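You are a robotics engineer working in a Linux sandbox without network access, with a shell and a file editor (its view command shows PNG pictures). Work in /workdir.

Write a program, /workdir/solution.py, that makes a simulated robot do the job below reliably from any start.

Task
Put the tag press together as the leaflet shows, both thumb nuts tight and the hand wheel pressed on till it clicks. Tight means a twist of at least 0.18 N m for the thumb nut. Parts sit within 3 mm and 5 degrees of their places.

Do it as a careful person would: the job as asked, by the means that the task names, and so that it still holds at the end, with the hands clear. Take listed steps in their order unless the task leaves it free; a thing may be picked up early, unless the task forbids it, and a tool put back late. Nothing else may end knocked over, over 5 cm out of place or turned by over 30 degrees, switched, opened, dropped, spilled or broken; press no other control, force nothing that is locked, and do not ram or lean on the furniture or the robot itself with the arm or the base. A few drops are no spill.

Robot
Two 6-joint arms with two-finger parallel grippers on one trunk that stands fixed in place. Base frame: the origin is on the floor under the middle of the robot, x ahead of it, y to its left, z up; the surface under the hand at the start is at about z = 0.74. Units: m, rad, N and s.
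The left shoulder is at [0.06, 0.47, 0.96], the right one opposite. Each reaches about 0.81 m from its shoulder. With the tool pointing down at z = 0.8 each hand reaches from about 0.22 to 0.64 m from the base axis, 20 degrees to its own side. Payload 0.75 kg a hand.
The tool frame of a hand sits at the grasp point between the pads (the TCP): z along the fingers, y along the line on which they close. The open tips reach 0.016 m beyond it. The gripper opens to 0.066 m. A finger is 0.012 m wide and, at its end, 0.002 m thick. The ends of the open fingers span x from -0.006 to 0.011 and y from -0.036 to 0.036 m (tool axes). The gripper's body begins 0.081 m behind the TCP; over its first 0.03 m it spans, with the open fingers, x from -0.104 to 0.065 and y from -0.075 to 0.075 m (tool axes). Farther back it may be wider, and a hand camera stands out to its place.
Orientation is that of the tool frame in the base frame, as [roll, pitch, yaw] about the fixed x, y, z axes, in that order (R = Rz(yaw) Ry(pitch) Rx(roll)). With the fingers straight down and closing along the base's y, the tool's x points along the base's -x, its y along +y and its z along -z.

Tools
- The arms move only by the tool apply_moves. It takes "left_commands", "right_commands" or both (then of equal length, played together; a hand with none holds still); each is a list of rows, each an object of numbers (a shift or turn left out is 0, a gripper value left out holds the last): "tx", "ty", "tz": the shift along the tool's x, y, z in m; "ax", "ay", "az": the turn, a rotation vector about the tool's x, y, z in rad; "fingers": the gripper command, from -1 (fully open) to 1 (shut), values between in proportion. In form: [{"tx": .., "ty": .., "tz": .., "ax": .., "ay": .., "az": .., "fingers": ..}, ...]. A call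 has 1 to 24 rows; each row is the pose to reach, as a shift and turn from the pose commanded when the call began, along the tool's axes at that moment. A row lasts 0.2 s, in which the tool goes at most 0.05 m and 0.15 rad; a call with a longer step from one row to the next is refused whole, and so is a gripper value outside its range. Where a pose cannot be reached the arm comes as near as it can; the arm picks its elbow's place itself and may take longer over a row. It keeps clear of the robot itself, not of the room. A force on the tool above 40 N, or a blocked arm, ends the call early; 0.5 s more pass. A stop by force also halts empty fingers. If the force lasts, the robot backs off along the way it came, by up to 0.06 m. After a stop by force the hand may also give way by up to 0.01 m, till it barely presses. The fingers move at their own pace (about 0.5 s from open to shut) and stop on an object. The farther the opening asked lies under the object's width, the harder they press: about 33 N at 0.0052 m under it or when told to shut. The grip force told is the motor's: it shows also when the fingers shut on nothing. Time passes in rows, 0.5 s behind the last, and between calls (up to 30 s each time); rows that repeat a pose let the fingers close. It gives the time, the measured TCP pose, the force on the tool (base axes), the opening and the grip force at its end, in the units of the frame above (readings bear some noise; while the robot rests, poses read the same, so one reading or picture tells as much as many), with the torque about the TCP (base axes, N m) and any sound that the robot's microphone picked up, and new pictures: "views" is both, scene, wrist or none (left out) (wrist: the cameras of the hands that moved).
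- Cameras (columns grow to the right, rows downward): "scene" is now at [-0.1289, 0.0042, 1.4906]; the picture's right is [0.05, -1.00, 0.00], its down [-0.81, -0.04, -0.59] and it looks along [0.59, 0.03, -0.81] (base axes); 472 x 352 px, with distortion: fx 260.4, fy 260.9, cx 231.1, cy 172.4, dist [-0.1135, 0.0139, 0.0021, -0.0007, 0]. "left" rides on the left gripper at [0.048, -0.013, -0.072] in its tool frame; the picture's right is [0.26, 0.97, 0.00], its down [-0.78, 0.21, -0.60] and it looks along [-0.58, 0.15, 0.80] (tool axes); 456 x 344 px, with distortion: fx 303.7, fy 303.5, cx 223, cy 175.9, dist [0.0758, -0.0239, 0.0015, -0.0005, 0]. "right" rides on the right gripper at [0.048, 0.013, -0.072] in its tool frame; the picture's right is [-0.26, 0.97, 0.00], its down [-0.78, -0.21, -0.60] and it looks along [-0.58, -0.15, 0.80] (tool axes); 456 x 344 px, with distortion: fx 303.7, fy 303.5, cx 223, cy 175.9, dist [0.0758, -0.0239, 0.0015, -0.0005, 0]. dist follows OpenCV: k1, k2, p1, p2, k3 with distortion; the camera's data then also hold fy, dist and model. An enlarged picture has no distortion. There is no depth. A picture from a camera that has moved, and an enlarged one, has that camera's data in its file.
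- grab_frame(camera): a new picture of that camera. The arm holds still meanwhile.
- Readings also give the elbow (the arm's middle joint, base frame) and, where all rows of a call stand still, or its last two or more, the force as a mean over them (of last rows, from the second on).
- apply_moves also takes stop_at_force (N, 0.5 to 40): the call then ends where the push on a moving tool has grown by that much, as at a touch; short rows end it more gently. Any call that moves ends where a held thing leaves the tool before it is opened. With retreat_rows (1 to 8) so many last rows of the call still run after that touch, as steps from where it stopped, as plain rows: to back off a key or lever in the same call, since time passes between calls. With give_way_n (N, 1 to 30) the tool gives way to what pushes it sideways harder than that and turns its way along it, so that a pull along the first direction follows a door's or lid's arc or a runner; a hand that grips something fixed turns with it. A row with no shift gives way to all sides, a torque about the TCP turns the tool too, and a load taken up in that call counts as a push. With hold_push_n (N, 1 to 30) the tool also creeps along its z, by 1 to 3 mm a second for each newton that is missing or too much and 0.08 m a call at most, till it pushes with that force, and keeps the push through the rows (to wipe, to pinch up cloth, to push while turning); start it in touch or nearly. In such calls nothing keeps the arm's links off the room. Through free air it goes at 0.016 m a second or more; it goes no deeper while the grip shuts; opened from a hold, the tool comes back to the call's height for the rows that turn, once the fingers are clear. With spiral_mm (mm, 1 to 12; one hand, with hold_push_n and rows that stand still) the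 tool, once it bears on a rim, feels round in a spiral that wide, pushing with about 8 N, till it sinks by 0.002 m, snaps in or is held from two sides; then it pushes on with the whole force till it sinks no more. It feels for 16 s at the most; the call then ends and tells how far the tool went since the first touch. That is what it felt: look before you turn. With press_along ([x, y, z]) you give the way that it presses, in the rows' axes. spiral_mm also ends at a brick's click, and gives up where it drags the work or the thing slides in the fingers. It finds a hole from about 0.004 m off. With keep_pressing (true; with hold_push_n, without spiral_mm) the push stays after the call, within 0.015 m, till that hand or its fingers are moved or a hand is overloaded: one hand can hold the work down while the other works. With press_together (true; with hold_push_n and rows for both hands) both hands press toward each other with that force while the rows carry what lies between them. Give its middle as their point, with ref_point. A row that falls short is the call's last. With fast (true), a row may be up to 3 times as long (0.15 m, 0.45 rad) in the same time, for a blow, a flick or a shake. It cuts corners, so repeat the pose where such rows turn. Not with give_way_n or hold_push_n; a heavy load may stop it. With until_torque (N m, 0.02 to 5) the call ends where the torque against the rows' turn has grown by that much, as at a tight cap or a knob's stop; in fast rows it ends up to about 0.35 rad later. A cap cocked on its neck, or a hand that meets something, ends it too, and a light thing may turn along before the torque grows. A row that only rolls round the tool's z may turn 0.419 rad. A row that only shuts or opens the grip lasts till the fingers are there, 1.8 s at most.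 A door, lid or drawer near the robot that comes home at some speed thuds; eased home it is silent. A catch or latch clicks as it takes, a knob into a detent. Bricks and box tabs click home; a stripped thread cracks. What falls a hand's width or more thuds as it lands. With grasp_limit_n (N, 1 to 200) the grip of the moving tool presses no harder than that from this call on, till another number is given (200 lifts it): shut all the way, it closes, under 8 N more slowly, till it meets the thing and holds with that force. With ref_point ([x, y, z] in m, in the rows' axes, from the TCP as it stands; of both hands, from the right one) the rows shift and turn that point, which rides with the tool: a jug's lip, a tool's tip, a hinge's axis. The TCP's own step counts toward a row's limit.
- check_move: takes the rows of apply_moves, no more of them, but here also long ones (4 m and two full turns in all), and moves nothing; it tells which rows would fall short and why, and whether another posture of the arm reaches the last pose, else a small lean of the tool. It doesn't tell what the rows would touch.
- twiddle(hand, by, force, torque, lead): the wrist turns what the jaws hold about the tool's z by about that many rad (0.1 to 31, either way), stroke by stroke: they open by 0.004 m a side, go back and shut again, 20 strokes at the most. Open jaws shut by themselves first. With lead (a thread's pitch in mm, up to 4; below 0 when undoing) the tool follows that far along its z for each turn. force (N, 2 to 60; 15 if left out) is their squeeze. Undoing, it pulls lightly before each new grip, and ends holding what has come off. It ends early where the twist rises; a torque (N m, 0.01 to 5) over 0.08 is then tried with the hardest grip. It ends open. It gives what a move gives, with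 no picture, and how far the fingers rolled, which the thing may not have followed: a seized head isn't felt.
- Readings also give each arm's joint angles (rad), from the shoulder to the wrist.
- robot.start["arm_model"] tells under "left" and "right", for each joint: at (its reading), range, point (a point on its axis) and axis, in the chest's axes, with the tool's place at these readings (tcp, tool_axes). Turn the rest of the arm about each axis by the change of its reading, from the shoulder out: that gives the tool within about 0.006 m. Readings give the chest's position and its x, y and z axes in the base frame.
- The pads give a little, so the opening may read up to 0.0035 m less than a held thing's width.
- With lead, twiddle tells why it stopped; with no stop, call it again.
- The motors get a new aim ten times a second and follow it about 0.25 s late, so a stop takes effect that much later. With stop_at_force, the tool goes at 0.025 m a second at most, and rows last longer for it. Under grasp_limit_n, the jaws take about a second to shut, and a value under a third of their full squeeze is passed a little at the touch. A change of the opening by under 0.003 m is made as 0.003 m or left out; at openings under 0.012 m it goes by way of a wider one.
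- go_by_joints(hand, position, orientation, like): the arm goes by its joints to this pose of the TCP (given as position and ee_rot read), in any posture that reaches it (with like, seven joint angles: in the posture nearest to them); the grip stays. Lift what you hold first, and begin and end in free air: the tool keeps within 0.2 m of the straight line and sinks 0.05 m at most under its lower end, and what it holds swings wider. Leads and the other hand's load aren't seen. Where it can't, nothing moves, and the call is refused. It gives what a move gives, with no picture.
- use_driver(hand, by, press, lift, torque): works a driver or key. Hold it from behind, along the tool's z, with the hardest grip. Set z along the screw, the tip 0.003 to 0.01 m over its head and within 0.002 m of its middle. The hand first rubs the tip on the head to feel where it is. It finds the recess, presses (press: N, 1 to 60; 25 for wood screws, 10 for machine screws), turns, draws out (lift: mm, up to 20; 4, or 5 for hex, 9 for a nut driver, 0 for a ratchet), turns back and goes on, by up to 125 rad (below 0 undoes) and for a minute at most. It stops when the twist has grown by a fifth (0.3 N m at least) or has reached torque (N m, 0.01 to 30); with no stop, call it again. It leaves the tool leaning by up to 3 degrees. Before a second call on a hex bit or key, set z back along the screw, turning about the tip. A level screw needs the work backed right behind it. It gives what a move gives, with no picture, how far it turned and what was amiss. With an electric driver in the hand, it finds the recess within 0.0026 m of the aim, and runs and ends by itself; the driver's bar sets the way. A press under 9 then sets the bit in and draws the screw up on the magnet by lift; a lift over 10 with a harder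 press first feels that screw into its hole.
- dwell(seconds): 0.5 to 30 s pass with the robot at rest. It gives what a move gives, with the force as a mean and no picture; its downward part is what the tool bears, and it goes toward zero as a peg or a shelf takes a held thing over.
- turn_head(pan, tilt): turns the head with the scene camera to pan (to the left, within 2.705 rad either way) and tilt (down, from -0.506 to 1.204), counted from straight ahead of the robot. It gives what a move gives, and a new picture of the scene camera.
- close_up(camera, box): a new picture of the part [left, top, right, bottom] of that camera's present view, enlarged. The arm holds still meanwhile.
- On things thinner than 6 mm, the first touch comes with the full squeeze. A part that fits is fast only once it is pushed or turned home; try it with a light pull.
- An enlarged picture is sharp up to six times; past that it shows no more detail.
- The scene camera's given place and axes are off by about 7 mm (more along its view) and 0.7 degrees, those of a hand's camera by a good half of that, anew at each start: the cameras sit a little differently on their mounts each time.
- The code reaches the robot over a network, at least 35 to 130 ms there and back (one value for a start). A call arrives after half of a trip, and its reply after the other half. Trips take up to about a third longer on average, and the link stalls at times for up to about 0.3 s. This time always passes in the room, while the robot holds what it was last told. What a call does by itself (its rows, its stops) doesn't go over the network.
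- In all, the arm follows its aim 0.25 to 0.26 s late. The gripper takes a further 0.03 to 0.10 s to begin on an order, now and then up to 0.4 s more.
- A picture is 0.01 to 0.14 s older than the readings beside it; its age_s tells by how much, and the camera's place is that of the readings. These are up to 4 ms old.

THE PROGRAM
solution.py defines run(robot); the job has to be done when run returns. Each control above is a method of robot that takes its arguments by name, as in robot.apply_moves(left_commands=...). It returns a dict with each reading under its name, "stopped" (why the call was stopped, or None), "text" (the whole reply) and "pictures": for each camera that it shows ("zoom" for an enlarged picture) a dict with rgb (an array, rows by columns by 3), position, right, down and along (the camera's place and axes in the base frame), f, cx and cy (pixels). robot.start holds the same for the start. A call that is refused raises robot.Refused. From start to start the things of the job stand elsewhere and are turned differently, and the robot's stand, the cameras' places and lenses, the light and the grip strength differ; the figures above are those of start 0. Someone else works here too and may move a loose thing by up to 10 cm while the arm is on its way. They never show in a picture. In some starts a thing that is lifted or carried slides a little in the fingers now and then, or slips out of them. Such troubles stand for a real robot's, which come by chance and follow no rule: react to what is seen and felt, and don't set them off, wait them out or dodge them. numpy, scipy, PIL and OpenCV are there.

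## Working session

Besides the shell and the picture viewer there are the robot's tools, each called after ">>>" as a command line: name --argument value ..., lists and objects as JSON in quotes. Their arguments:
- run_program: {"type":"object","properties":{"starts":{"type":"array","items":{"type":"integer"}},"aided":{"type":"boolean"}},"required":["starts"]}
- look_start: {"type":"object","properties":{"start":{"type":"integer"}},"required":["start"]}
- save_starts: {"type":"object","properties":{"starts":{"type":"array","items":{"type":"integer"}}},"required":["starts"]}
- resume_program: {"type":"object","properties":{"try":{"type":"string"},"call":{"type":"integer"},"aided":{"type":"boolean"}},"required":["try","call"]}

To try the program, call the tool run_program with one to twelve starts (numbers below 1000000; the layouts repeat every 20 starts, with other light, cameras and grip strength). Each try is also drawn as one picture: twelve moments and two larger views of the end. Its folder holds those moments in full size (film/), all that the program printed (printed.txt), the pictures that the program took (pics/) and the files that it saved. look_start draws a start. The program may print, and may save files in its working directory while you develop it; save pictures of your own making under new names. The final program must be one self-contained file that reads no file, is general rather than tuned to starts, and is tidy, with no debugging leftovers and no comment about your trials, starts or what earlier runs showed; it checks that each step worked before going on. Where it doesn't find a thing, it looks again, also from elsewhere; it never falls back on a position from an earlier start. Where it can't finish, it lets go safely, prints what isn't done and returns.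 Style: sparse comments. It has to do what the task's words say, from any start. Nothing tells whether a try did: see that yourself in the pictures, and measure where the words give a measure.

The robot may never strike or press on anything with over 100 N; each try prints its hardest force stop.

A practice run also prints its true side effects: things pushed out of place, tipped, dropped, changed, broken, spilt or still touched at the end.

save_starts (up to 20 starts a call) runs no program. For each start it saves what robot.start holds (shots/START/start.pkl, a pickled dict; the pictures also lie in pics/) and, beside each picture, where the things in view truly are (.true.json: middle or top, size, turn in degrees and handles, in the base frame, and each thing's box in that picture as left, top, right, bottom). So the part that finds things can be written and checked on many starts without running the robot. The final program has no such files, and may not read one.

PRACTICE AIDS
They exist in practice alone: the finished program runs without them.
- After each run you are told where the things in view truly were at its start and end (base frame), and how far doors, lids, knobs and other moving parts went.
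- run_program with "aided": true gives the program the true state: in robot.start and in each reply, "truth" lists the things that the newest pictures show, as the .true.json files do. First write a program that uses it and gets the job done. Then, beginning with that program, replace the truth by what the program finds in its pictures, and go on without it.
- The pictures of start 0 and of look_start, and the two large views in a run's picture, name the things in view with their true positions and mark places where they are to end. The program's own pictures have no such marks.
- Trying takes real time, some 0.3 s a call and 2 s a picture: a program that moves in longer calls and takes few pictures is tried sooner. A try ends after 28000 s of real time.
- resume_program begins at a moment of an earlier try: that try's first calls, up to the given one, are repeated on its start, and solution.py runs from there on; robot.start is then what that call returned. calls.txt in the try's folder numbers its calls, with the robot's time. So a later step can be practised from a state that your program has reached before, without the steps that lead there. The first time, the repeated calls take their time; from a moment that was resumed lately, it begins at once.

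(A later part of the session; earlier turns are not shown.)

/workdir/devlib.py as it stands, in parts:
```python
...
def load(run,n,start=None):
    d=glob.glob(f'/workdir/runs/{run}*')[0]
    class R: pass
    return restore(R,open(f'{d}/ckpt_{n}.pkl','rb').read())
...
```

```bash
cd /workdir && for d in runs/032* runs/033* runs/030* runs/039*; do echo "$d: $(grep -h '  press' $d/notes.txt | wc -l) presses; $(grep -h 'said.*\(snap\|click\)' $d/notes.txt | tail -1 | cut -c1-60); last: $(grep -h '  press' $d/notes.txt | tail -1 | cut -c1-150)"; done; sed -n '/def press_on/,/def clear/p' tmp/src_ctx7/k_job.py; grep -n -A8 'def push_more' tmp/src_ctx7/f_arm.py
```

```text
runs/032_start26: 6 presses;   said right ['heard: snap']; last:   press [ 0.76  1.99  0.58  0.29 -0.15  0.3 ] [ -5.1  -23.52   2.16] [-6.51, 14.74, 2.39]
runs/032_start28: 5 presses;   said right ['heard: snap']; last:   press [ 0.44  1.78  0.41  0.24  0.17 -0.04] [ -7.41 -24.41   2.7 ] [-4.36, 13.27, 3.41]
runs/032_start30: 5 presses;   said right ['heard: snap']; last:   press [ 0.2   2.   -0.07  0.07  0.02  0.06] [ -2.29 -19.21   0.46] [-4.1, 13.44, 3.39]
runs/032_start37: 5 presses;   said right ['heard: snap']; last:   press [ 0.17  2.1   0.57  0.09 -0.37  0.06] [ -3.71 -17.38   2.27] [-6.06, 14.72, 2.6]
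runs/032_start39: 5 presses;   said right ['heard: snap']; last:   press [-0.    1.98  0.45  0.35 -0.56  0.25] [ -5.02 -22.63   4.06] [-4.96, 15.31, 3.28]
runs/032_start58: 5 presses;   said right ['heard: snap']; last:   press [ 0.37  0.81 -0.5   0.09 -0.09 -0.18] [ -1.28 -18.11   2.27] [-5.86, 15.24, 2.13]
runs/033_start21: 8 presses;   said right ['heard: snap']; last:   press [1.01 2.25 0.34 0.44 0.12 0.17] [ -7.38 -28.29   3.04] [-3.26, 14.5, 2.32]
runs/033_start24: 7 presses;   said right ['heard: snap']; last:   press [ 0.04  2.38  0.17 -0.   -0.41  0.22] [ -5.6  -26.75   2.87] [-3.89, 13.97, 2.45]
runs/033_start29: 6 presses;   said right ['heard: snap']; last:   press [ 0.18  2.98  0.76  0.14 -0.23  0.15] [ -8.75 -28.72   4.21] [-3.16, 12.62, 2.34]
runs/033_start31: 6 presses;   said right ['heard: snap']; last:   press [-0.11  2.28  0.59  0.33 -0.11 -0.07] [ -5.76 -24.76   3.  ] [-4.14, 13.67, 2.49]
runs/033_start32: 6 presses;   said right ['heard: snap']; last:   press [ 0.74  1.3   0.13  0.01 -0.12 -0.01] [ -7.12 -26.59   5.19] [-4.48, 14.2, 2.66]
runs/033_start34: 15 presses;   said right ['heard: snap', 'stopped in row 5 (right hand):; last:   press [-0.22  2.16  0.68 -0.34 -0.38 -0.12] [ -0.34 -26.01  -3.53] [-3.35, 14.89, 2.62]
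runs/033_start35: 5 presses;   said right ['heard: snap']; last:   press [ 0.09  1.52 -0.37 -0.    0.12  0.12] [ -5.02 -20.57   1.83] [-5.34, 13.51, 2.9]
runs/033_start42: 0 presses; ; last: 
runs/030_start25: 4 presses;   said right ['heard: snap']; last:   press [ 0.16  2.08  0.42  0.13 -0.32  0.1 ] [ -6.83 -19.05   4.09] [-3.92, 13.68, 3.28]
runs/030_start27: 5 presses;   said right ['heard: snap']; last:   press [ 0.57  1.04  0.33  0.07 -0.03  0.22] [ -8.86 -21.86   2.44] [-6.83, 13.91, 3.57]
runs/030_start38: 0 presses; ; last: 
runs/030_start53: 7 presses;   said right ['heard: snap']; last:   press [ 0.1   2.68  0.25 -0.38 -0.33  0.41] [ -1.01 -23.43  -5.8 ] [-4.93, 15.34, 2.79]
runs/039_start0: 27 presses;   said right ['heard: snap', 'stopped in row 4 (right hand):; last:   press [-2.61  1.04  2.91  0.97 -0.9   1.68] [-3.5 -2.7  1.5] [-2.1, 0.7, 0.1] 28
runs/039_start1: 4 presses;   said right ['heard: snap']; last:   press [-1.29  1.35  0.93  0.42 -0.04  0.63] [  0.48 -17.82  -2.14] [-5.8, 15.1, 2.6] 19
runs/039_start14: 0 presses; ; last: 
runs/039_start2: 6 presses;   said right ['heard: snap']; last:   press [-1.78  1.83  1.46  0.48 -0.52  1.06] [ -0.8  -23.74   1.61] [-5.5, 16.2, 3.2] 25
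runs/039_start3: 0 presses; ; last: 
runs/039_start4: 7 presses;   said right ['heard: snap', 'stopped in row 3 (right hand):; last:   press [-1.55  2.03  0.57  0.02 -0.34  0.4 ] [-1.3 -0.2  0.8] [-0.1, -0.4, -0.1] 28
    def press_on(self, arm, wheel):
        """Pushes the wheel harder and harder, till it clicks."""
        other = next(a for a in self.arms if a is not arm)
        arm.busy, arm.heard = True, ''
        self.brace(other)
        start = arm.tool()
        for _ in range(20):
            wheel.fast = 'snap' in arm.heard or 'click' in arm.heard
            if wheel.fast or -arm.force[1] > 35 or (arm.tool() - start)[1, 3] > 16:
                break
            stopped = arm.push_more(3 * EY)
            note('  press', dg(offset(arm.tool(), start)), arm.force, arm.reply[f'{other.name}_mean force'])  #dev
            if stopped:
                break
        wheel.fast = 'snap' in arm.heard or 'click' in arm.heard
        arm.ease()
        other.play([other.aim])
        other.ease()
        if not wheel.fast:
            raise Trouble('the hand wheel did not click')

    def clear(self):
220:    def push_more(self, force):
221-        return self.play(self.rows_along([self.aim + self.wind_up(force, PAD)], 3))
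222-
223-    def move(self, T, pace=13.0, force=None):
224-        self.run(self.line(self.tool(), T), pace, force)
225-
226-    def ease(self):
227-        """Stops pushing."""
228-        self.play(self.rows_along([self.q + self.play_range.mean(0)], 10))
```

```bash
cd /workdir && python3 show_truth.py | grep -i frame | head -24; cat src/a_hooks.py; cat src/d_zkinds.py
```

```text
import pickle, time, traceback  #dev
LOG = []; np.set_printoptions(suppress=True)  #dev
def note(*a):  #dev
    with open('notes.txt', 'a') as f: f.write(' '.join(np.array2string(x, precision=2, suppress_small=True, max_line_width=200) if isinstance(x, np.ndarray) else f'{x:.2f}' if isinstance(x, (float, np.floating)) else str(x) for x in a) + '\n')  #dev
def tw(T): return twist(T) * [1, 1, 1, 1 / DEG, 1 / DEG, 1 / DEG]  #dev
def snap(tag, view, cam, items, text=''):  #dev
    im = cv2.resize((255 * (view.rgb / 255.) ** 0.7).astype(np.uint8), None, fx=1.5, fy=1.5, interpolation=cv2.INTER_CUBIC)  #dev
    for k, it in enumerate(items):  #dev
        b = inv(cam); P, uv, n = view.outline(it[0], b @ it[1], [(s, b @ U, g) for s, U, g in (it[2] if len(it) > 2 else ())])  #dev
        for q in uv: cv2.circle(im, (int(round((q[0] + .5) * 1.5 - .5)), int(round((q[1] + .5) * 1.5 - .5))), 1, [(0, 255, 0), (0, 255, 255), (255, 255, 0), (255, 128, 0), (255, 255, 255), (0, 128, 255)][k % 6], -1)  #dev
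    n = len(LOG); LOG.append(tag); cv2.putText(im, f'{n} {tag} {text}', (4, 16), 0, 0.5, (255, 255, 0))  #dev
    cv2.imwrite(f's{n:03d}_{tag}.jpg', im[:, :, ::-1], [cv2.IMWRITE_JPEG_QUALITY, 92]); note(f'  [s{n:03d}_{tag}]', text)  #dev
import io, base64, zlib  #dev
SAVED = None  #dev
class Counting:  #dev
    def __init__(s, r): s.r, s.n, s.start, s.Refused, s.t = r, 0, r.start, r.Refused, 0  #dev
    def __getattr__(s, k):  #dev
        def f(**kw):  #dev
            s.n += 1; out = getattr(s.r, k)(**kw); s.t = out.get('t', s.t); return out  #dev
        return f  #dev
def _names():  #dev
    N = {k: v for k, v in globals().items() if isinstance(v, (type, Kind, Shape))}  #dev
    for i, k in enumerate(KINDS):  #dev
        N[f'stand{i}'] = k.stand or k  #dev
        N.update({f'grip{i}_{j}': g for j, g in enumerate(k.grips)})  #dev
    return N  #dev
def record(tag, job, view, *args):  #dev
    checkpoint(job, f'r{len(LOG):03d}_{tag}.pkl', (dict(rgb=view.rgb, f=view.f[0], fy=view.f[1], cx=view.c[0], cy=view.c[1], dist=view.dist, position=view.told[:3, 3] / 1000, right=view.told[:3, 0], down=view.told[:3, 1], along=view.told[:3, 2]),) + args)  #dev
def checkpoint(job, name=None, more=None):  #dev
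    ids = {id(v): k for k, v in _names().items()}; ids[id(job.robot)] = 'robot'  #dev
    class P(pickle.Pickler):  #dev
        def persistent_id(s, o): return ids.get(id(o))  #dev
        def reducer_override(s, o):  #dev
            if type(o) is View: return _rebuild, (View, {k: v for k, v in vars(o).items() if k not in ('rgb', 'tone', '_maps')})  #dev
            if type(o) is Arm: return _rebuild, (Arm, {**vars(o), '_hands': {}, 'reply': {}, 'other': None})  #dev
            return NotImplemented  #dev
    ids[id(_rebuild)] = '_rebuild'  #dev
    if name: return P(open(name, 'wb')).dump(((job, more), job.robot.n))  #dev
    with open(f'ckpt_{job.robot.n}.pkl', 'wb') as f: P(f).dump((job, job.robot.n))  #dev
    note('CHECKPOINT', job.robot.n, 't', job.robot.t, 'cpu', time.process_time(), time.strftime('%H:%M:%S'))  #dev
def _rebuild(c, d):  #dev
    o = c.__new__(c); o.__dict__.update(d); return o  #dev
def restore(robot, data):  #dev
    N = {**_names(), 'robot': robot, '_rebuild': _rebuild}  #dev
    class U(pickle.Unpickler):  #dev
        def persistent_load(s, k): return N[k]  #dev
    job, robot.n = U(io.BytesIO(data)).load()  #dev
    if isinstance(job, tuple): return job  #dev
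    for a in job.arms:  #dev
        if not hasattr(a, 'play_range'): a.play_range = a.PLAY.copy(); a.aim = a.q + a.tension()  #dev
        if not hasattr(a, 'busy'): a.busy = False  #dev
        if not hasattr(a, 'heard'): a.heard = ''  #dev
    if not hasattr(job, 'tried'): job.tried = []  #dev
    if not hasattr(job, 'mistaken'): job.mistaken = []  #dev
    for p in job.parts: p.fast = getattr(p, 'fast', False)  #dev
    job.arms[0].other, job.arms[1].other = job.arms[::-1]  #dev
    job.update_press()  #dev
    return job  #dev
def said(arm): return [l for l in arm.reply['text'].split('\n') if not l.startswith(('left', 'right', 'chest', 'head', 't:', 'stops so'))]  #dev
def dg(x): return x * [1, 1, 1, 57.3, 57.3, 57.3]  #dev


# ---------------------------------------------------------------- kinds of parts

class Grip:
    """The tool's pose in a part's axes: pads at centre, closing along across, fingers along toward."""

    def __init__(self, centre, across, toward, width, cost=0.0):
        across, toward = unit(across), unit(toward)
        self.T = pose(centre, np.c_[np.cross(across, toward), across, toward]) @ pose(-PAD)
        self.width, self.cost = width, cost


def grips(centres, across, toward, width, tilts):
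    """Grips at each (centre, cost), tilted about the closing line, with the hand either way round."""
    return [Grip(c, way * np.asarray(across), rot(np.asarray(across) * tilt * DEG) @ toward, width, cost)
            for c, cost in centres for tilt in tilts for way in SIDES]


def turns(axis, count):
    return [turn(axis, 2 * np.pi * k / count) for k in range(count)]


class Kind:
    """A kind of part. Its twins are the turns that change nothing, its lies the ways it can rest on a top.

    It goes into a seat along way, past rims that begin so many mm short of the seat. It may lie ready on a stand.
    """

    def __init__(self, name, shape, colour, twins, lies, grips, seats, rims, way=-EZ, axis=0 * EZ, stand=None, lift=0.0):
        self.name, self.shape, self.grips, self.stand, self.lift = name, shape, grips, stand, lift
        self.seats, self.rims, self.way, self.axis = seats, rims, way, axis
        self.colour, self.twins = np.array(colour), np.array(twins)
        self.lies = [pose((0, 0, -apply(T, shape.points)[:, 2].min())) @ T for T in lies]
        self.radius = np.linalg.norm(shape.points, axis=1).max()
        self.points = surface_points(shape.solids, 4)
        self.tools = self.twins[None] @ np.array([g.T for g in grips])[:, None]

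    def yaws(self, lie, step):
        """Turns about the vertical that give different looks."""
        turned = lie @ self.twins @ inv(lie)
        return np.arange(0, 2 * np.pi / (turned[:, 2, 2] > 0.999).sum() - 1e-6, step * DEG)

    def nearest(self, T, like):
        """The twin of a pose that is turned least against another pose."""
        return T @ self.twins[np.einsum('ij,nji->n', like[:3, :3].T @ T[:3, :3], self.twins[:, :3, :3]).argmax()]

    def levelled(self, T):
        """The nearest pose that lies flat (on a top at height 0), and the angle to it."""
        ups = np.array([(lie @ self.twins)[:, 2, :3] for lie in self.lies])
        i, j = np.unravel_index((ups @ T[2, :3]).argmax(), ups.shape[:2])
        up = T[:3, :3] @ ups[i, j]
        return pose((*T[:2, 3], self.lies[i][2, 3]), align(up, EZ) @ T[:3, :3]), np.arccos(min(up[2], 1))


class Part:
    def __init__(self, kind, T):
        self.kind, self.T, self.seat, self.fast = kind, T, None, False


UPRIGHT, ON_SIDE, ON_END, UPSIDE_DOWN = np.eye(4), turn(EX, np.pi / 2), turn(EY, np.pi / 2), turn(EX, np.pi)
ANY_FACE = UPRIGHT, ON_SIDE, ON_END, UPSIDE_DOWN
HALF_TURN = turns(EZ, 2)
TILTS = range(-60, 61, 5)
ROLLER_GRIPS = [((0, y, 2.5), abs(y) / 40) for y in (-20, -10, 0, 10, 20)]
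FLATS, NUT_GRIP, NUT_OPENING = rot(EZ * 15 * DEG) @ EY, 5.5, 46
NUT_HOME, PITCH, THREAD, TWIST = POST_TOP + 16, 1.25, 7.0, 0.24
RAILS = Shape([box((-17, 17), (-16, 16), (0, 4), 'plain')])
GREY, STEEL = ((-0.23, -0.08, -0.11), (0.35, 0.05, 0.05)), ((-0.28, -0.09, -0.15), (0.45, 0.08, 0.09))
BLACK, BRASS = ((-0.78, -0.08, -0.19), (0.22, 0.07, 0.08)), ((-0.36, 0.13, 0.38), (0.35, 0.08, 0.15))
PINK, RED = ((-0.3, 0.53, -0.33), (0.35, 0.14, 0.08)), ((-0.43, 0.9, -0.31), (0.35, 0.2, 0.1))
TEAL = (-0.05, -0.37, -0.11), (0.3, 0.1, 0.07)

BEARING = Kind('forked bearing', bearing_shape(), GREY, HALF_TURN, ANY_FACE,
               grips([((10, 0, 16), 0), ((-10, 0, 16), 0)], EY, -EZ, 20.4, TILTS)
               + grips([((9, 0, -14), 1)], EY, -EX, 20.4, TILTS)
               + grips([((0, 7, 12), 1.5), ((0, 7, -12), 1.5)], EX, -EY, 32, TILTS),
               [pose((0, 43 * j, SILL + 26)) for j in SIDES], [POST_TOP - SILL])
BLACK_ROLLER = Kind('black roller', roller_shape(57), BLACK, [a @ b for a in turns(EY, 36) for b in HALF_TURN], [UPRIGHT],
                    grips(ROLLER_GRIPS, EX, -EZ, 28, range(0, 56, 5)), [pose((0, 0, SILL + 10 + SHAFT))], [66, 51, 42, 9], axis=EY, stand=RAILS)
BED = Kind('bed plate', plate_shape(78, 29), TEAL, HALF_TURN, [UPRIGHT],
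           grips([((x, 0, 6), (-x - 35) / 30) for x in (-35, -45, -55)] + [((x, 0, 6), 2) for x in (0, -20, -67)],
                 EY, -EZ, 58, TILTS),
           [pose((0, 0, REST + 4))], [48, 23, 3], stand=Shape([box((-55, 55), (-28, 28), (0, 10), 'plain')]), lift=10)
STEEL_ROLLER = Kind('steel roller', roller_shape(78), STEEL, turns(EY, 36), [UPRIGHT],
                    grips(ROLLER_GRIPS, EX, -EZ, 28, range(-55, 56, 5)), [pose((0, 0, REST + 22))], [30, 15, 6], axis=EY, stand=RAILS)
BLOCK = Kind('brass block', Shape(slider_solids(9.5, 9.5), pitch=1), BRASS, HALF_TURN, ANY_FACE,
             grips([((0, 0, 4), 0), ((0, 0, 8), 0.3), ((0, 0, 10.5), 0.8), ((-7, 0, 9), 0.8)], EY, -EZ, 20.4, TILTS)
             + grips([((6, 0, -2), 1)], EY, -EX, 20.4, range(-20, 71, 10))
             + grips([((0, 3, 3.5), 1), ((0, 3, -3.5), 1)], EX, -EY, 32, range(-55, 56, 10)),
             [pose((0, 43 * j, REST + 22 + SHAFT + 9.5)) for j in SIDES], [20.5, 9])
BRIDGE = Kind('bridge', plate_shape(28, 52, [STUD, -STUD]), PINK, HALF_TURN, [UPRIGHT],
              grips([((0, y, z), -y / 40 + z / 10) for y in (0, -12, -24) for z in (2, 7)] + [((0, y, 7), 2) for y in (-36, -46)],
                    EX, -EZ, 56, TILTS),
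              [pose((0, 0, POST_TOP + 4))], [STUD_TOP - POST_TOP], stand=Shape([box((-27, 27), (-45, 45), (0, 10), 'plain')]), lift=10)
NUT = Kind('thumb nut', nut_shape(), BLACK, turns(EZ, 12), [UPRIGHT, ON_SIDE, UPSIDE_DOWN],
           grips([((0, 0, NUT_GRIP), 0)], FLATS, -EZ, 27, range(0, 56, 5))
           + grips([((0, 0, -2), 1)], FLATS, EZ, 27, range(20, 56, 5)),
           [pose((*(j * STUD), NUT_HOME + THREAD)) for j in SIDES], [STUD_TOP - POST_TOP - 8 - THREAD], axis=EZ)
WHEEL = Kind('hand wheel', wheel_shape(), RED, turns(EZ, 24), [UPRIGHT, turn(EX, 45 * DEG), ON_SIDE, UPSIDE_DOWN],
             [g for tilt in range(0, 61, 5) for g in grips([((0, 0, 0), (tilt / 20) ** 2)], EY, -EZ, 54, [tilt])]
             + grips([((0, 0, -4), 1)], EY, EZ, 54, range(20, 56, 5)),
             [pose((0, -86, REST + 22)) @ turn(EX, np.pi / 2)], [14], EY, EZ)
FAINT = {STEEL_ROLLER: 0.8}
CENTRED = {BED: np.array([1.1, np.inf]), STEEL_ROLLER: np.array([np.inf, 0.45])}
KINDS = BEARING, BLACK_ROLLER, BED, STEEL_ROLLER, BLOCK, BRIDGE, NUT, WHEEL
```

```bash
cd /workdir && python3 - <<'E'
import json,glob
for s in range(20):
    f=glob.glob(f'shots/{s}/pics/*scene*.true.json')[0]
    d=json.load(open(f))
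    L=d if isinstance(d,list) else d.get('things',d)
    if s==0: print([ (t.get('name')) for t in L] if isinstance(L,list) else L.keys())
    for t in L:
        if 'press' in t['name'] or 'frame' in t['name']: print(s, {k:v for k,v in t.items() if k in('name','middle','top')}); break
E
grep -h -B1 -A0 '  press' runs/033_start34/notes.txt runs/033_start21/notes.txt runs/033_start29/notes.txt runs/030_start53/notes.txt | cut -c1-170; grep -n "said" runs/033_start34/notes.txt | tail -5 | cut -c1-400
```

```text
['forked bearing', 'brass pressure block', 'forked bearing', 'brass pressure block', 'black roller', 'steel roller', 'press bed plate', 'press bridge', 'thumb nut', 'thumb nut', 'hand wheel', 'tag press frame', 'tag press board']
0 {'name': 'brass pressure block'}
1 {'name': 'brass pressure block'}
2 {'name': 'brass pressure block'}
3 {'name': 'brass pressure block'}
4 {'name': 'brass pressure block'}
5 {'name': 'brass pressure block'}
6 {'name': 'brass pressure block'}
7 {'name': 'brass pressure block'}
8 {'name': 'brass pressure block'}
9 {'name': 'brass pressure block'}
10 {'name': 'brass pressure block'}
11 {'name': 'brass pressure block'}
12 {'name': 'brass pressure block'}
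13 {'name': 'brass pressure block'}
14 {'name': 'brass pressure block'}
15 {'name': 'brass pressure block'}
16 {'name': 'brass pressure block'}
17 {'name': 'brass pressure block'}
18 {'name': 'brass pressure block'}
19 {'name': 'brass pressure block'}
brace [  0.    67.64  81.8   94.15 -94.15  49.01] [ 1.67 -1.57 -1.91  0.24  0.17  0.17] [-9.43 17.3   3.55]
  press [ 0.51  0.32 -0.09  0.01 -0.23  0.23] [-4.54 -7.95  3.7 ] [-8.66, 17.0, 3.53]
  press [ 0.51  0.42 -0.09  0.06 -0.4   0.28] [ -6.35 -11.06   5.44] [-7.78, 16.52, 3.6]
  press [ 0.52  0.33 -0.18  0.19 -0.3   0.32] [ -7.64 -15.08   6.11] [-7.03, 15.69, 3.16]
  press [ 0.51  0.43 -0.29  0.15 -0.29  0.21] [ -3.78 -17.23   3.05] [-6.64, 15.74, 3.25]
  press [ 0.51  0.63 -0.19  0.18 -0.3   0.2 ] [ -4.9  -20.37   4.52] [-5.93, 15.37, 2.58]
  press [ 0.51  0.73 -0.09  0.19 -0.3   0.26] [ -6.16 -23.85   4.2 ] [-7.5, 17.07, 3.42]
  press [ 0.61  1.33  0.01  0.18 -0.47  0.32] [ -7.67 -26.77   4.16] [-7.51, 17.14, 3.54]
  said right ['stopped in row 5 (right hand): the arm was blocked; the commanded pose is now the measured one']
  press [ 0.71  0.94  0.02  0.2  -0.47  0.43] [ -4.19 -28.29   2.74] [-7.29, 16.97, 3.65]
--
brace [  0.    67.64  81.8   94.15 -94.15  49.01] [ 1.72 -3.13 -2.28  0.47  0.15  0.28] [-8.64 17.16  3.06]
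  press [ 0.09  0.37  0.09 -0.17  0.04 -0.27] [ 2.75 -8.63 -4.17] [-4.8, 14.83, 3.73]
  press [ 0.09  0.47  0.09 -0.2  -0.14 -0.19] [  2.65 -11.58  -4.36] [-4.91, 14.76, 3.64]
  press [-0.12  0.66  0.38 -0.27 -0.26 -0.27] [ -0.29 -14.78  -2.63] [-4.22, 14.23, 3.31]
  press [-0.12  0.86  0.48 -0.25 -0.37 -0.27] [  1.46 -17.66  -4.55] [-4.1, 14.74, 3.3]
  press [-0.02  0.96  0.48 -0.27 -0.26 -0.33] [  0.4  -21.22  -4.1 ] [-4.09, 14.43, 3.09]
  press [-0.02  1.36  0.48 -0.34 -0.38 -0.23] [ -1.68 -24.11  -4.03] [-3.73, 14.56, 3.26]
  said right ['heard: snap', 'stopped in row 5 (right hand): the arm was blocked; the commanded pose is now the measured one']
  press [-0.22  2.16  0.68 -0.34 -0.38 -0.12] [ -0.34 -26.01  -3.53] [-3.35, 14.89, 2.62]
--
brace [  0.    67.64  81.8   94.15 -94.15  49.01] [ 2.45 -0.59 -2.48  0.13  0.36  0.48] [-7.4  16.63  3.08]
  press [ 1.01  0.03  0.01  0.32  0.12 -0.09] [-4.95 -7.12  5.26] [-6.39, 16.16, 3.1]
  press [ 1.    0.23 -0.09  0.38  0.12 -0.05] [ -7.69 -11.14   5.8 ] [-5.8, 15.57, 2.94]
  press [1.09 0.44 0.02 0.44 0.18 0.05] [ -4.76 -14.03   3.93] [-5.48, 15.5, 2.69]
  press [ 1.09  0.64  0.02  0.44  0.12 -0.01] [ -7.05 -17.52   4.71] [-4.86, 15.19, 2.72]
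  press [ 1.08  0.64 -0.07  0.41  0.18  0.06] [ -7.62 -20.1    4.24] [-4.74, 15.18, 2.68]
  press [ 1.38  0.85 -0.07  0.44  0.24 -0.01] [ -4.16 -23.07   0.92] [-3.99, 14.92, 2.58]
  press [ 1.46  1.16 -0.07  0.38  0.18  0.01] [ -4.81 -25.96   1.12] [-3.51, 14.6, 2.65]
  said right ['heard: snap']
  press [1.01 2.25 0.34 0.44 0.12 0.17] [ -7.38 -28.29   3.04] [-3.26, 14.5, 2.32]
--
brace [  0.    67.64  81.8   94.15 -94.15  49.01] [-0.65 -0.63 -0.87  0.07  0.2   0.27] [-6.11 13.63  3.4 ]
  press [ 0.29  0.79  0.18  0.04 -0.11  0.05] [ -2.69 -11.23   2.62] [-4.33, 12.64, 2.57]
  press [ 0.29  0.99  0.28  0.11 -0.11  0.09] [ -6.03 -15.95   4.47] [-4.17, 13.03, 3.26]
  press [ 0.29  1.09  0.28  0.12 -0.11  0.09] [ -7.57 -20.05   4.74] [-4.01, 13.26, 2.76]
  press [ 0.38  1.39  0.27  0.12 -0.11  0.09] [ -5.73 -21.82   2.92] [-3.65, 13.25, 2.7]
  press [ 0.38  1.79  0.47  0.1  -0.11  0.09] [ -2.95 -23.33   0.56] [-2.98, 12.54, 2.37]
  said right ['heard: snap']
  press [ 0.18  2.98  0.76  0.14 -0.23  0.15] [ -8.75 -28.72   4.21] [-3.16, 12.62, 2.34]
--
brace [  0.    67.64  81.8   94.15 -94.15  49.01] [ 0.84 -0.41 -1.76 -0.1   0.12  0.15] [-8.19 16.87  3.44]
  press [ 0.37  0.5   0.18 -0.19 -0.22  0.2 ] [ 0.86 -5.38 -5.58] [-8.04, 16.51, 3.79]
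  press [ 0.45  1.1   0.17 -0.27 -0.16  0.22] [ -2.43 -10.05  -4.41] [-7.06, 16.17, 3.62]
  press [ 0.44  1.3   0.26 -0.26 -0.22  0.27] [ -3.67 -12.51  -2.98] [-6.68, 16.48, 3.46]
  press [ 0.34  1.5   0.46 -0.26 -0.22  0.27] [ -2.24 -15.37  -4.4 ] [-6.26, 16.33, 3.33]
  press [ 0.25  1.4   0.66 -0.27 -0.22  0.22] [ -4.68 -19.4   -2.99] [-5.23, 15.46, 3.37]
  press [ 0.33  1.7   0.76 -0.3  -0.33  0.28] [ -2.52 -22.04  -4.65] [-4.81, 15.1, 2.72]
  said right ['heard: snap']
  press [ 0.1   2.68  0.25 -0.38 -0.33  0.41] [ -1.01 -23.43  -5.8 ] [-4.93, 15.34, 2.79]
511:  said right ['stopped in row 5 (right hand): the torque grew by the amount asked; the commanded pose is now the measured one']
513:  said right ['stopped in row 3 (right hand): the torque grew by the amount asked; the commanded pose is now the measured one']
561:  said right ['stopped in row 5 (right hand): the arm was blocked; the commanded pose is now the measured one']
614:  said right ['heard: snap', 'stopped in row 5 (right hand): the arm was blocked; the commanded pose is now the measured one']
616:  said right ['stopped in row 10 (right hand): the arm was blocked; the commanded pose is now the measured one']
```

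```bash
cd /workdir && ls runs | tail -12; for d in runs/040* runs/041*; do echo == $d; grep -v '^  \[s\|feed' $d/notes.txt | tail -22 | cut -c1-260; done
```

```text
035_start34
036_start34
037_start34
038_start42
039_start0
039_start1
039_start14
039_start2
039_start3
039_start4
040_start0
041_start0
== runs/040_start0
push 20 [-0.37  2.03  0.93  0.6  -0.17  0.24] F [ -2.76 -22.86   1.42] M [-0.05  0.13  0.24] lead 76.08 6.80 other [-4.3, 12.5, 1.8]
push 21 [-0.38  2.03  0.93  0.6  -0.25  0.31] F [ -1.15 -21.19   0.98] M [-0.12  0.04  0.07] lead 75.24 6.68 other [-4.9, 11.8, 2.4]
push 22 [-0.36  2.23  0.93  0.6  -0.25  0.19] F [  5.77 -17.42  -3.12] M [-0.12  0.07  0.06] lead 80.60 7.07 other [-3.7, 12.7, 2.8]
  said right ['stopped in row 3 (right hand): the arm was blocked; the commanded pose is now the measured one']
push 23 [0.22 0.66 0.33 0.45 0.01 0.16] F [-4.5 -4.3  1.7] M [ 0.12 -0.06  0.05] lead 4.94 0.48 other [-5.6, 2.0, 0.1]
pre [-0.6   1.92  1.23  0.6  -0.11  0.48] F [  1.39 -13.39  -2.5 ] M [-0.35  0.04 -0.26] lead 58.32 5.04 other [2.7, 15.7, 0.2]
  said left ['stopped in row 3 (left hand): the arm was blocked (hand on something outside); the commanded pose is now the measured one']
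  said right ['stopped in row 5 (right hand): the arm was blocked; the commanded pose is now the measured one']
push 44 [ 1.49 -0.13  4.84  1.17 -0.3   0.61] F [-3.8 -4.3  0.7] M [ 0.12 -0.04  0.12] lead 7.11 0.64 other [-3.5, 1.4, 0.3]
pre [-0.63  1.64  4.84  1.21 -0.18  1.07] F [ -3.31 -17.73  -0.56] M [ 0.07 -0.06  0.  ] lead 60.48 5.30 other [-2.4, 16.2, 0.3]
  said left ['stopped in row 3 (left hand): the arm was blocked (hand on something outside); the commanded pose is now the measured one']
  said right ['stopped in row 5 (right hand): the arm was blocked; the commanded pose is now the measured one']
push 52 [ 2.69 -0.98  7.54  1.67 -0.29  0.73] F [-5.5 -5.9  1.8] M [ 0.11 -0.07  0.11] lead 8.80 0.83 other [-2.3, 0.6, -1.0]
pre [-0.22  1.45  8.27  2.   -0.22  1.39] F [  0.72 -15.28  -1.86] M [-0.11  0.07  0.04] lead 59.83 5.27 other [3.5, 14.1, -0.4]
  said right ['heard: snap']
hold 14 [-2.01  3.35  2.8   1.44  0.33 -0.37] F [  9.53 -14.18  -7.09] M [ 0.16 -0.04  0.4 ] lead 75.94 6.82 other [-1.7, 22.4, -0.6]
  said right ['stopped in row 3 (right hand): the arm was blocked; the commanded pose is now the measured one']
hold 16 [-2.56  2.1   1.6   1.06  0.76 -0.97] F [-6.2 -4.7  1.5] M [ 0.2  -0.12  0.04] lead 4.32 0.21 other [-3.3, 0.6, 0.0]
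ease [-2.65  2.09  1.81  1.18  0.46 -0.82] F [ 2.83  0.83 -0.94] M [-0.12  0.04  0.1 ] lead 2.67 0.23 other [-4.0, 2.0, 0.2]
CHECKPOINT 729 t 1302.60 cpu 8.37 10:32:20
travel left [-234.2   326.42  252.74    4.51 -179.36    3.61] height 120
travel right [-228.42 -511.63  252.16    3.77 -177.32   -1.21] height 0
== runs/041_start0
  said right ['stopped in row 3 (right hand): the arm was blocked; the commanded pose is now the measured one']
push 28 [-2.59 -0.14  2.47  0.94  0.29  1.06] F [-6.4 -5.7  1.8] mean [6.79, -19.5, -5.29] j0 0.54 other [2.2, 16.83, 0.75]
pre [-3.    0.9   3.68  1.31  0.37  1.39] F [  2.56 -13.14  -1.91] mean [2.56, -13.14, -1.91] j0 5.22 other [3.08, 15.16, -1.09]
rows 1
  said right ['stopped in row 3 (right hand): the arm was blocked; the commanded pose is now the measured one']
push 32 [-3.38 -0.72  4.41  1.52  0.36  1.52] F [-4.6 -3.7  1. ] mean [6.03, -20.34, -5.17] j0 0.26 other [3.18, 16.14, -0.94]
pre [-3.87  0.64  5.12  1.76  0.34  1.6 ] F [  3.93 -12.93  -2.81] mean [3.93, -12.93, -2.81] j0 5.36 other [-1.98, 14.75, 0.59]
rows 1
  said right ['stopped in row 3 (right hand): the arm was blocked; the commanded pose is now the measured one']
push 32 [-4.17 -0.78  5.64  1.91  0.25  1.85] F [-3.4 -2.3  0.5] mean [6.05, -22.05, -4.56] j0 0.05 other [-1.69, 16.62, 0.1]
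pre [-4.78  0.28  6.44  2.13  0.45  2.1 ] F [  0.51 -15.51  -1.71] mean [0.51, -15.51, -1.71] j0 5.49 other [1.75, 13.57, -0.82]
rows 1
  said right ['heard: snap', 'stopped in row 3 (right hand): the arm was blocked; the commanded pose is now the measured one']
push 38 [-3.48  0.31 10.04  2.67  0.12  2.12] F [-1.  -0.9  0.8] mean [1.32, -25.97, -3.53] j0 0.09 other [1.64, 15.1, -0.18]
pre [-3.21  1.24  9.22  2.46  0.25  2.04] F [  5.98 -13.84  -4.68] mean [5.98, -13.84, -4.68] j0 5.93 other [1.59, 15.03, -0.09]
rows 1
  said right ['stopped in row 3 (right hand): the arm was blocked; the commanded pose is now the measured one']
push 38 [-3.46  0.2  10.55  2.83  0.23  2.01] F [-7.4 -4.8  2.2] mean [9.38, -20.65, -8.19] j0 0.03 other [1.14, 16.23, 0.07]
ease [-3.45  0.3  10.35  2.87  0.14  1.96] F [ 3.73  0.72 -1.93] mean [3.73, 0.72, -1.93] j0 0.27 other [-2.0, 0.23, 0.61]
CHECKPOINT 711 t 1267.20 cpu 8.64 10:38:12
travel left [-233.88  326.57  253.22    4.48 -179.34    3.57] height 120
travel right [-228.78 -511.75  252.05    3.78 -177.32   -1.12] height 0
```

```bash
cd /workdir && python3 - <<'E'
import json,glob
for s in range(20):
    f=glob.glob(f'shots/{s}/pics/*scene*.true.json')[0]
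    d=json.load(open(f))
    L=d if isinstance(d,list) else d.get('things',d)
    t=[t for t in L if t['name']=='tag press frame'][0]
    print(s, [v for k,v in t.items() if k not in ('name','box')][:2])
E
sed -n 1,200p src/d_shapes.py | grep -n -A12 'def wheel_shape\|def roller_shape'; cat runs/033_start34/calls.txt | sed -n '670,730p' | cut -c1-100
```

```text
0 [[0.5, 0.09, 0.807], [0.124, 0.17, 0.122]]
1 [[0.45, -0.06, 0.807], [0.124, 0.17, 0.122]]
2 [[0.45, -0.06, 0.807], [0.124, 0.17, 0.122]]
3 [[0.5, -0.06, 0.807], [0.124, 0.17, 0.122]]
4 [[0.45, 0.04, 0.807], [0.124, 0.17, 0.122]]
5 [[0.4, 0.04, 0.807], [0.124, 0.17, 0.122]]
6 [[0.5, -0.01, 0.807], [0.124, 0.17, 0.122]]
7 [[0.5, 0.04, 0.807], [0.124, 0.17, 0.122]]
8 [[0.45, 0.09, 0.807], [0.124, 0.17, 0.122]]
9 [[0.45, 0.04, 0.807], [0.124, 0.17, 0.122]]
10 [[0.45, 0.04, 0.807], [0.124, 0.17, 0.122]]
11 [[0.45, 0.04, 0.807], [0.124, 0.17, 0.122]]
12 [[0.45, 0.04, 0.807], [0.124, 0.17, 0.122]]
13 [[0.45, -0.06, 0.807], [0.124, 0.17, 0.122]]
14 [[0.45, -0.06, 0.807], [0.124, 0.17, 0.122]]
15 [[0.45, 0.04, 0.807], [0.124, 0.17, 0.122]]
16 [[0.45, -0.06, 0.807], [0.124, 0.17, 0.122]]
17 [[0.5, -0.06, 0.807], [0.124, 0.17, 0.122]]
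18 [[0.5, -0.06, 0.807], [0.124, 0.17, 0.122]]
19 [[0.4, -0.01, 0.807], [0.124, 0.17, 0.122]]
44:def roller_shape(reach):
45-    return Shape([cylinder((0, -31.7, 0), (0, 31.7, 0), 14), cylinder((0, 0.3 - reach, 0), (0, -31.7, 0), SHAFT),
46-                  cylinder((0, 31.7, 0), (0, 56.7, 0), SHAFT)], pitch=1.5)
47-
48-
49-def nut_shape():
50-    body = Solid([(14 * np.cos(a), 14 * np.sin(a), z) for a in np.arange(12) * np.pi / 6 for z in (-4, 8)])
51-    return Shape([body, cylinder((0, 0, -8), (0, 0, -4), 8)], [((0, 0, 8 * k), EZ, 4.3) for k in SIDES], pitch=1)
52-
53-
54:def wheel_shape():
55-    return Shape([cylinder((0, 0, -22), (0, 0, -6), 10), cylinder((0, 0, -6), (0, 0, 4.2), 27),
56-                  cylinder((0, 0, 4.2), (0, 0, 6), 27, 25.2)], [((0, 0, 6), EZ, 20)], pitch=1.5)
57-
58-
59-def plate_shape(x, y, holes=()):
60-    return Shape([box((-x, x), (-y, y), (-4, 4))], [((*c, 4), EZ, 4.7) for c in holes], pitch=2)
61-
62-
63-FRAME = frame_shape()
64-BOARD_HALF, BOARD_MIDDLE = np.array([145.0, 280.0]), np.array([-10.0, 0.0])
65-BOARD = Shape([box(*(BOARD_MIDDLE + np.outer(SIDES, BOARD_HALF)).T, (-BOARD_THICKNESS, 0))], pitch=5)
66-WORK_AREA = Shape([box((-400, 165), (-700, 700), (-BOARD_THICKNESS, 0), 'plain')])
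670 1258.6 s close_up
671 1258.8 s close_up
672 1258.9 s close_up
673 1259.0 s close_up
674 1263.6 s apply_moves
675 1263.6 s close_up
676 1263.9 s grab_frame
677 1265.9 s apply_moves
678 1266.0 s grab_frame
679 1267.4 s apply_moves
680 1269.0 s apply_moves
681 1270.3 s apply_moves
682 1271.7 s apply_moves
683 1273.0 s apply_moves
684 1275.2 s apply_moves
685 1275.3 s grab_frame
686 1277.6 s apply_moves
687 1282.9 s apply_moves
688 1284.5 s apply_moves
689 1284.5 s grab_frame
690 1286.3 s apply_moves
691 1287.8 s apply_moves
692 1287.9 s grab_frame
693 1289.9 s apply_moves
694 1291.5 s apply_moves
695 1293.0 s apply_moves
696 1294.4 s apply_moves
697 1296.0 s apply_moves
698 1296.0 s grab_frame
699 1300.8 s apply_moves
700 1300.8 s grab_frame
701 1303.4 s apply_moves
702 1306.2 s apply_moves
703 1307.8 s apply_moves
704 1309.3 s apply_moves
705 1310.9 s apply_moves
706 1312.5 s apply_moves
707 1314.0 s apply_moves
708 1315.6 s apply_moves
709 1317.1 s apply_moves
710 1319.7 s apply_moves
711 1320.8 s apply_moves
712 1322.4 s apply_moves
713 1324.8 s apply_moves
714 1326.1 s apply_moves
715 1328.5 s apply_moves
716 1331.3 s apply_moves
717 1332.8 s apply_moves
718 1334.1 s apply_moves
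719 1335.9 s apply_moves
720 1340.2 s apply_moves
721 1341.4 s apply_moves
722 1342.5 s apply_moves
723 1344.3 s apply_moves
724 1349.2 s apply_moves
```

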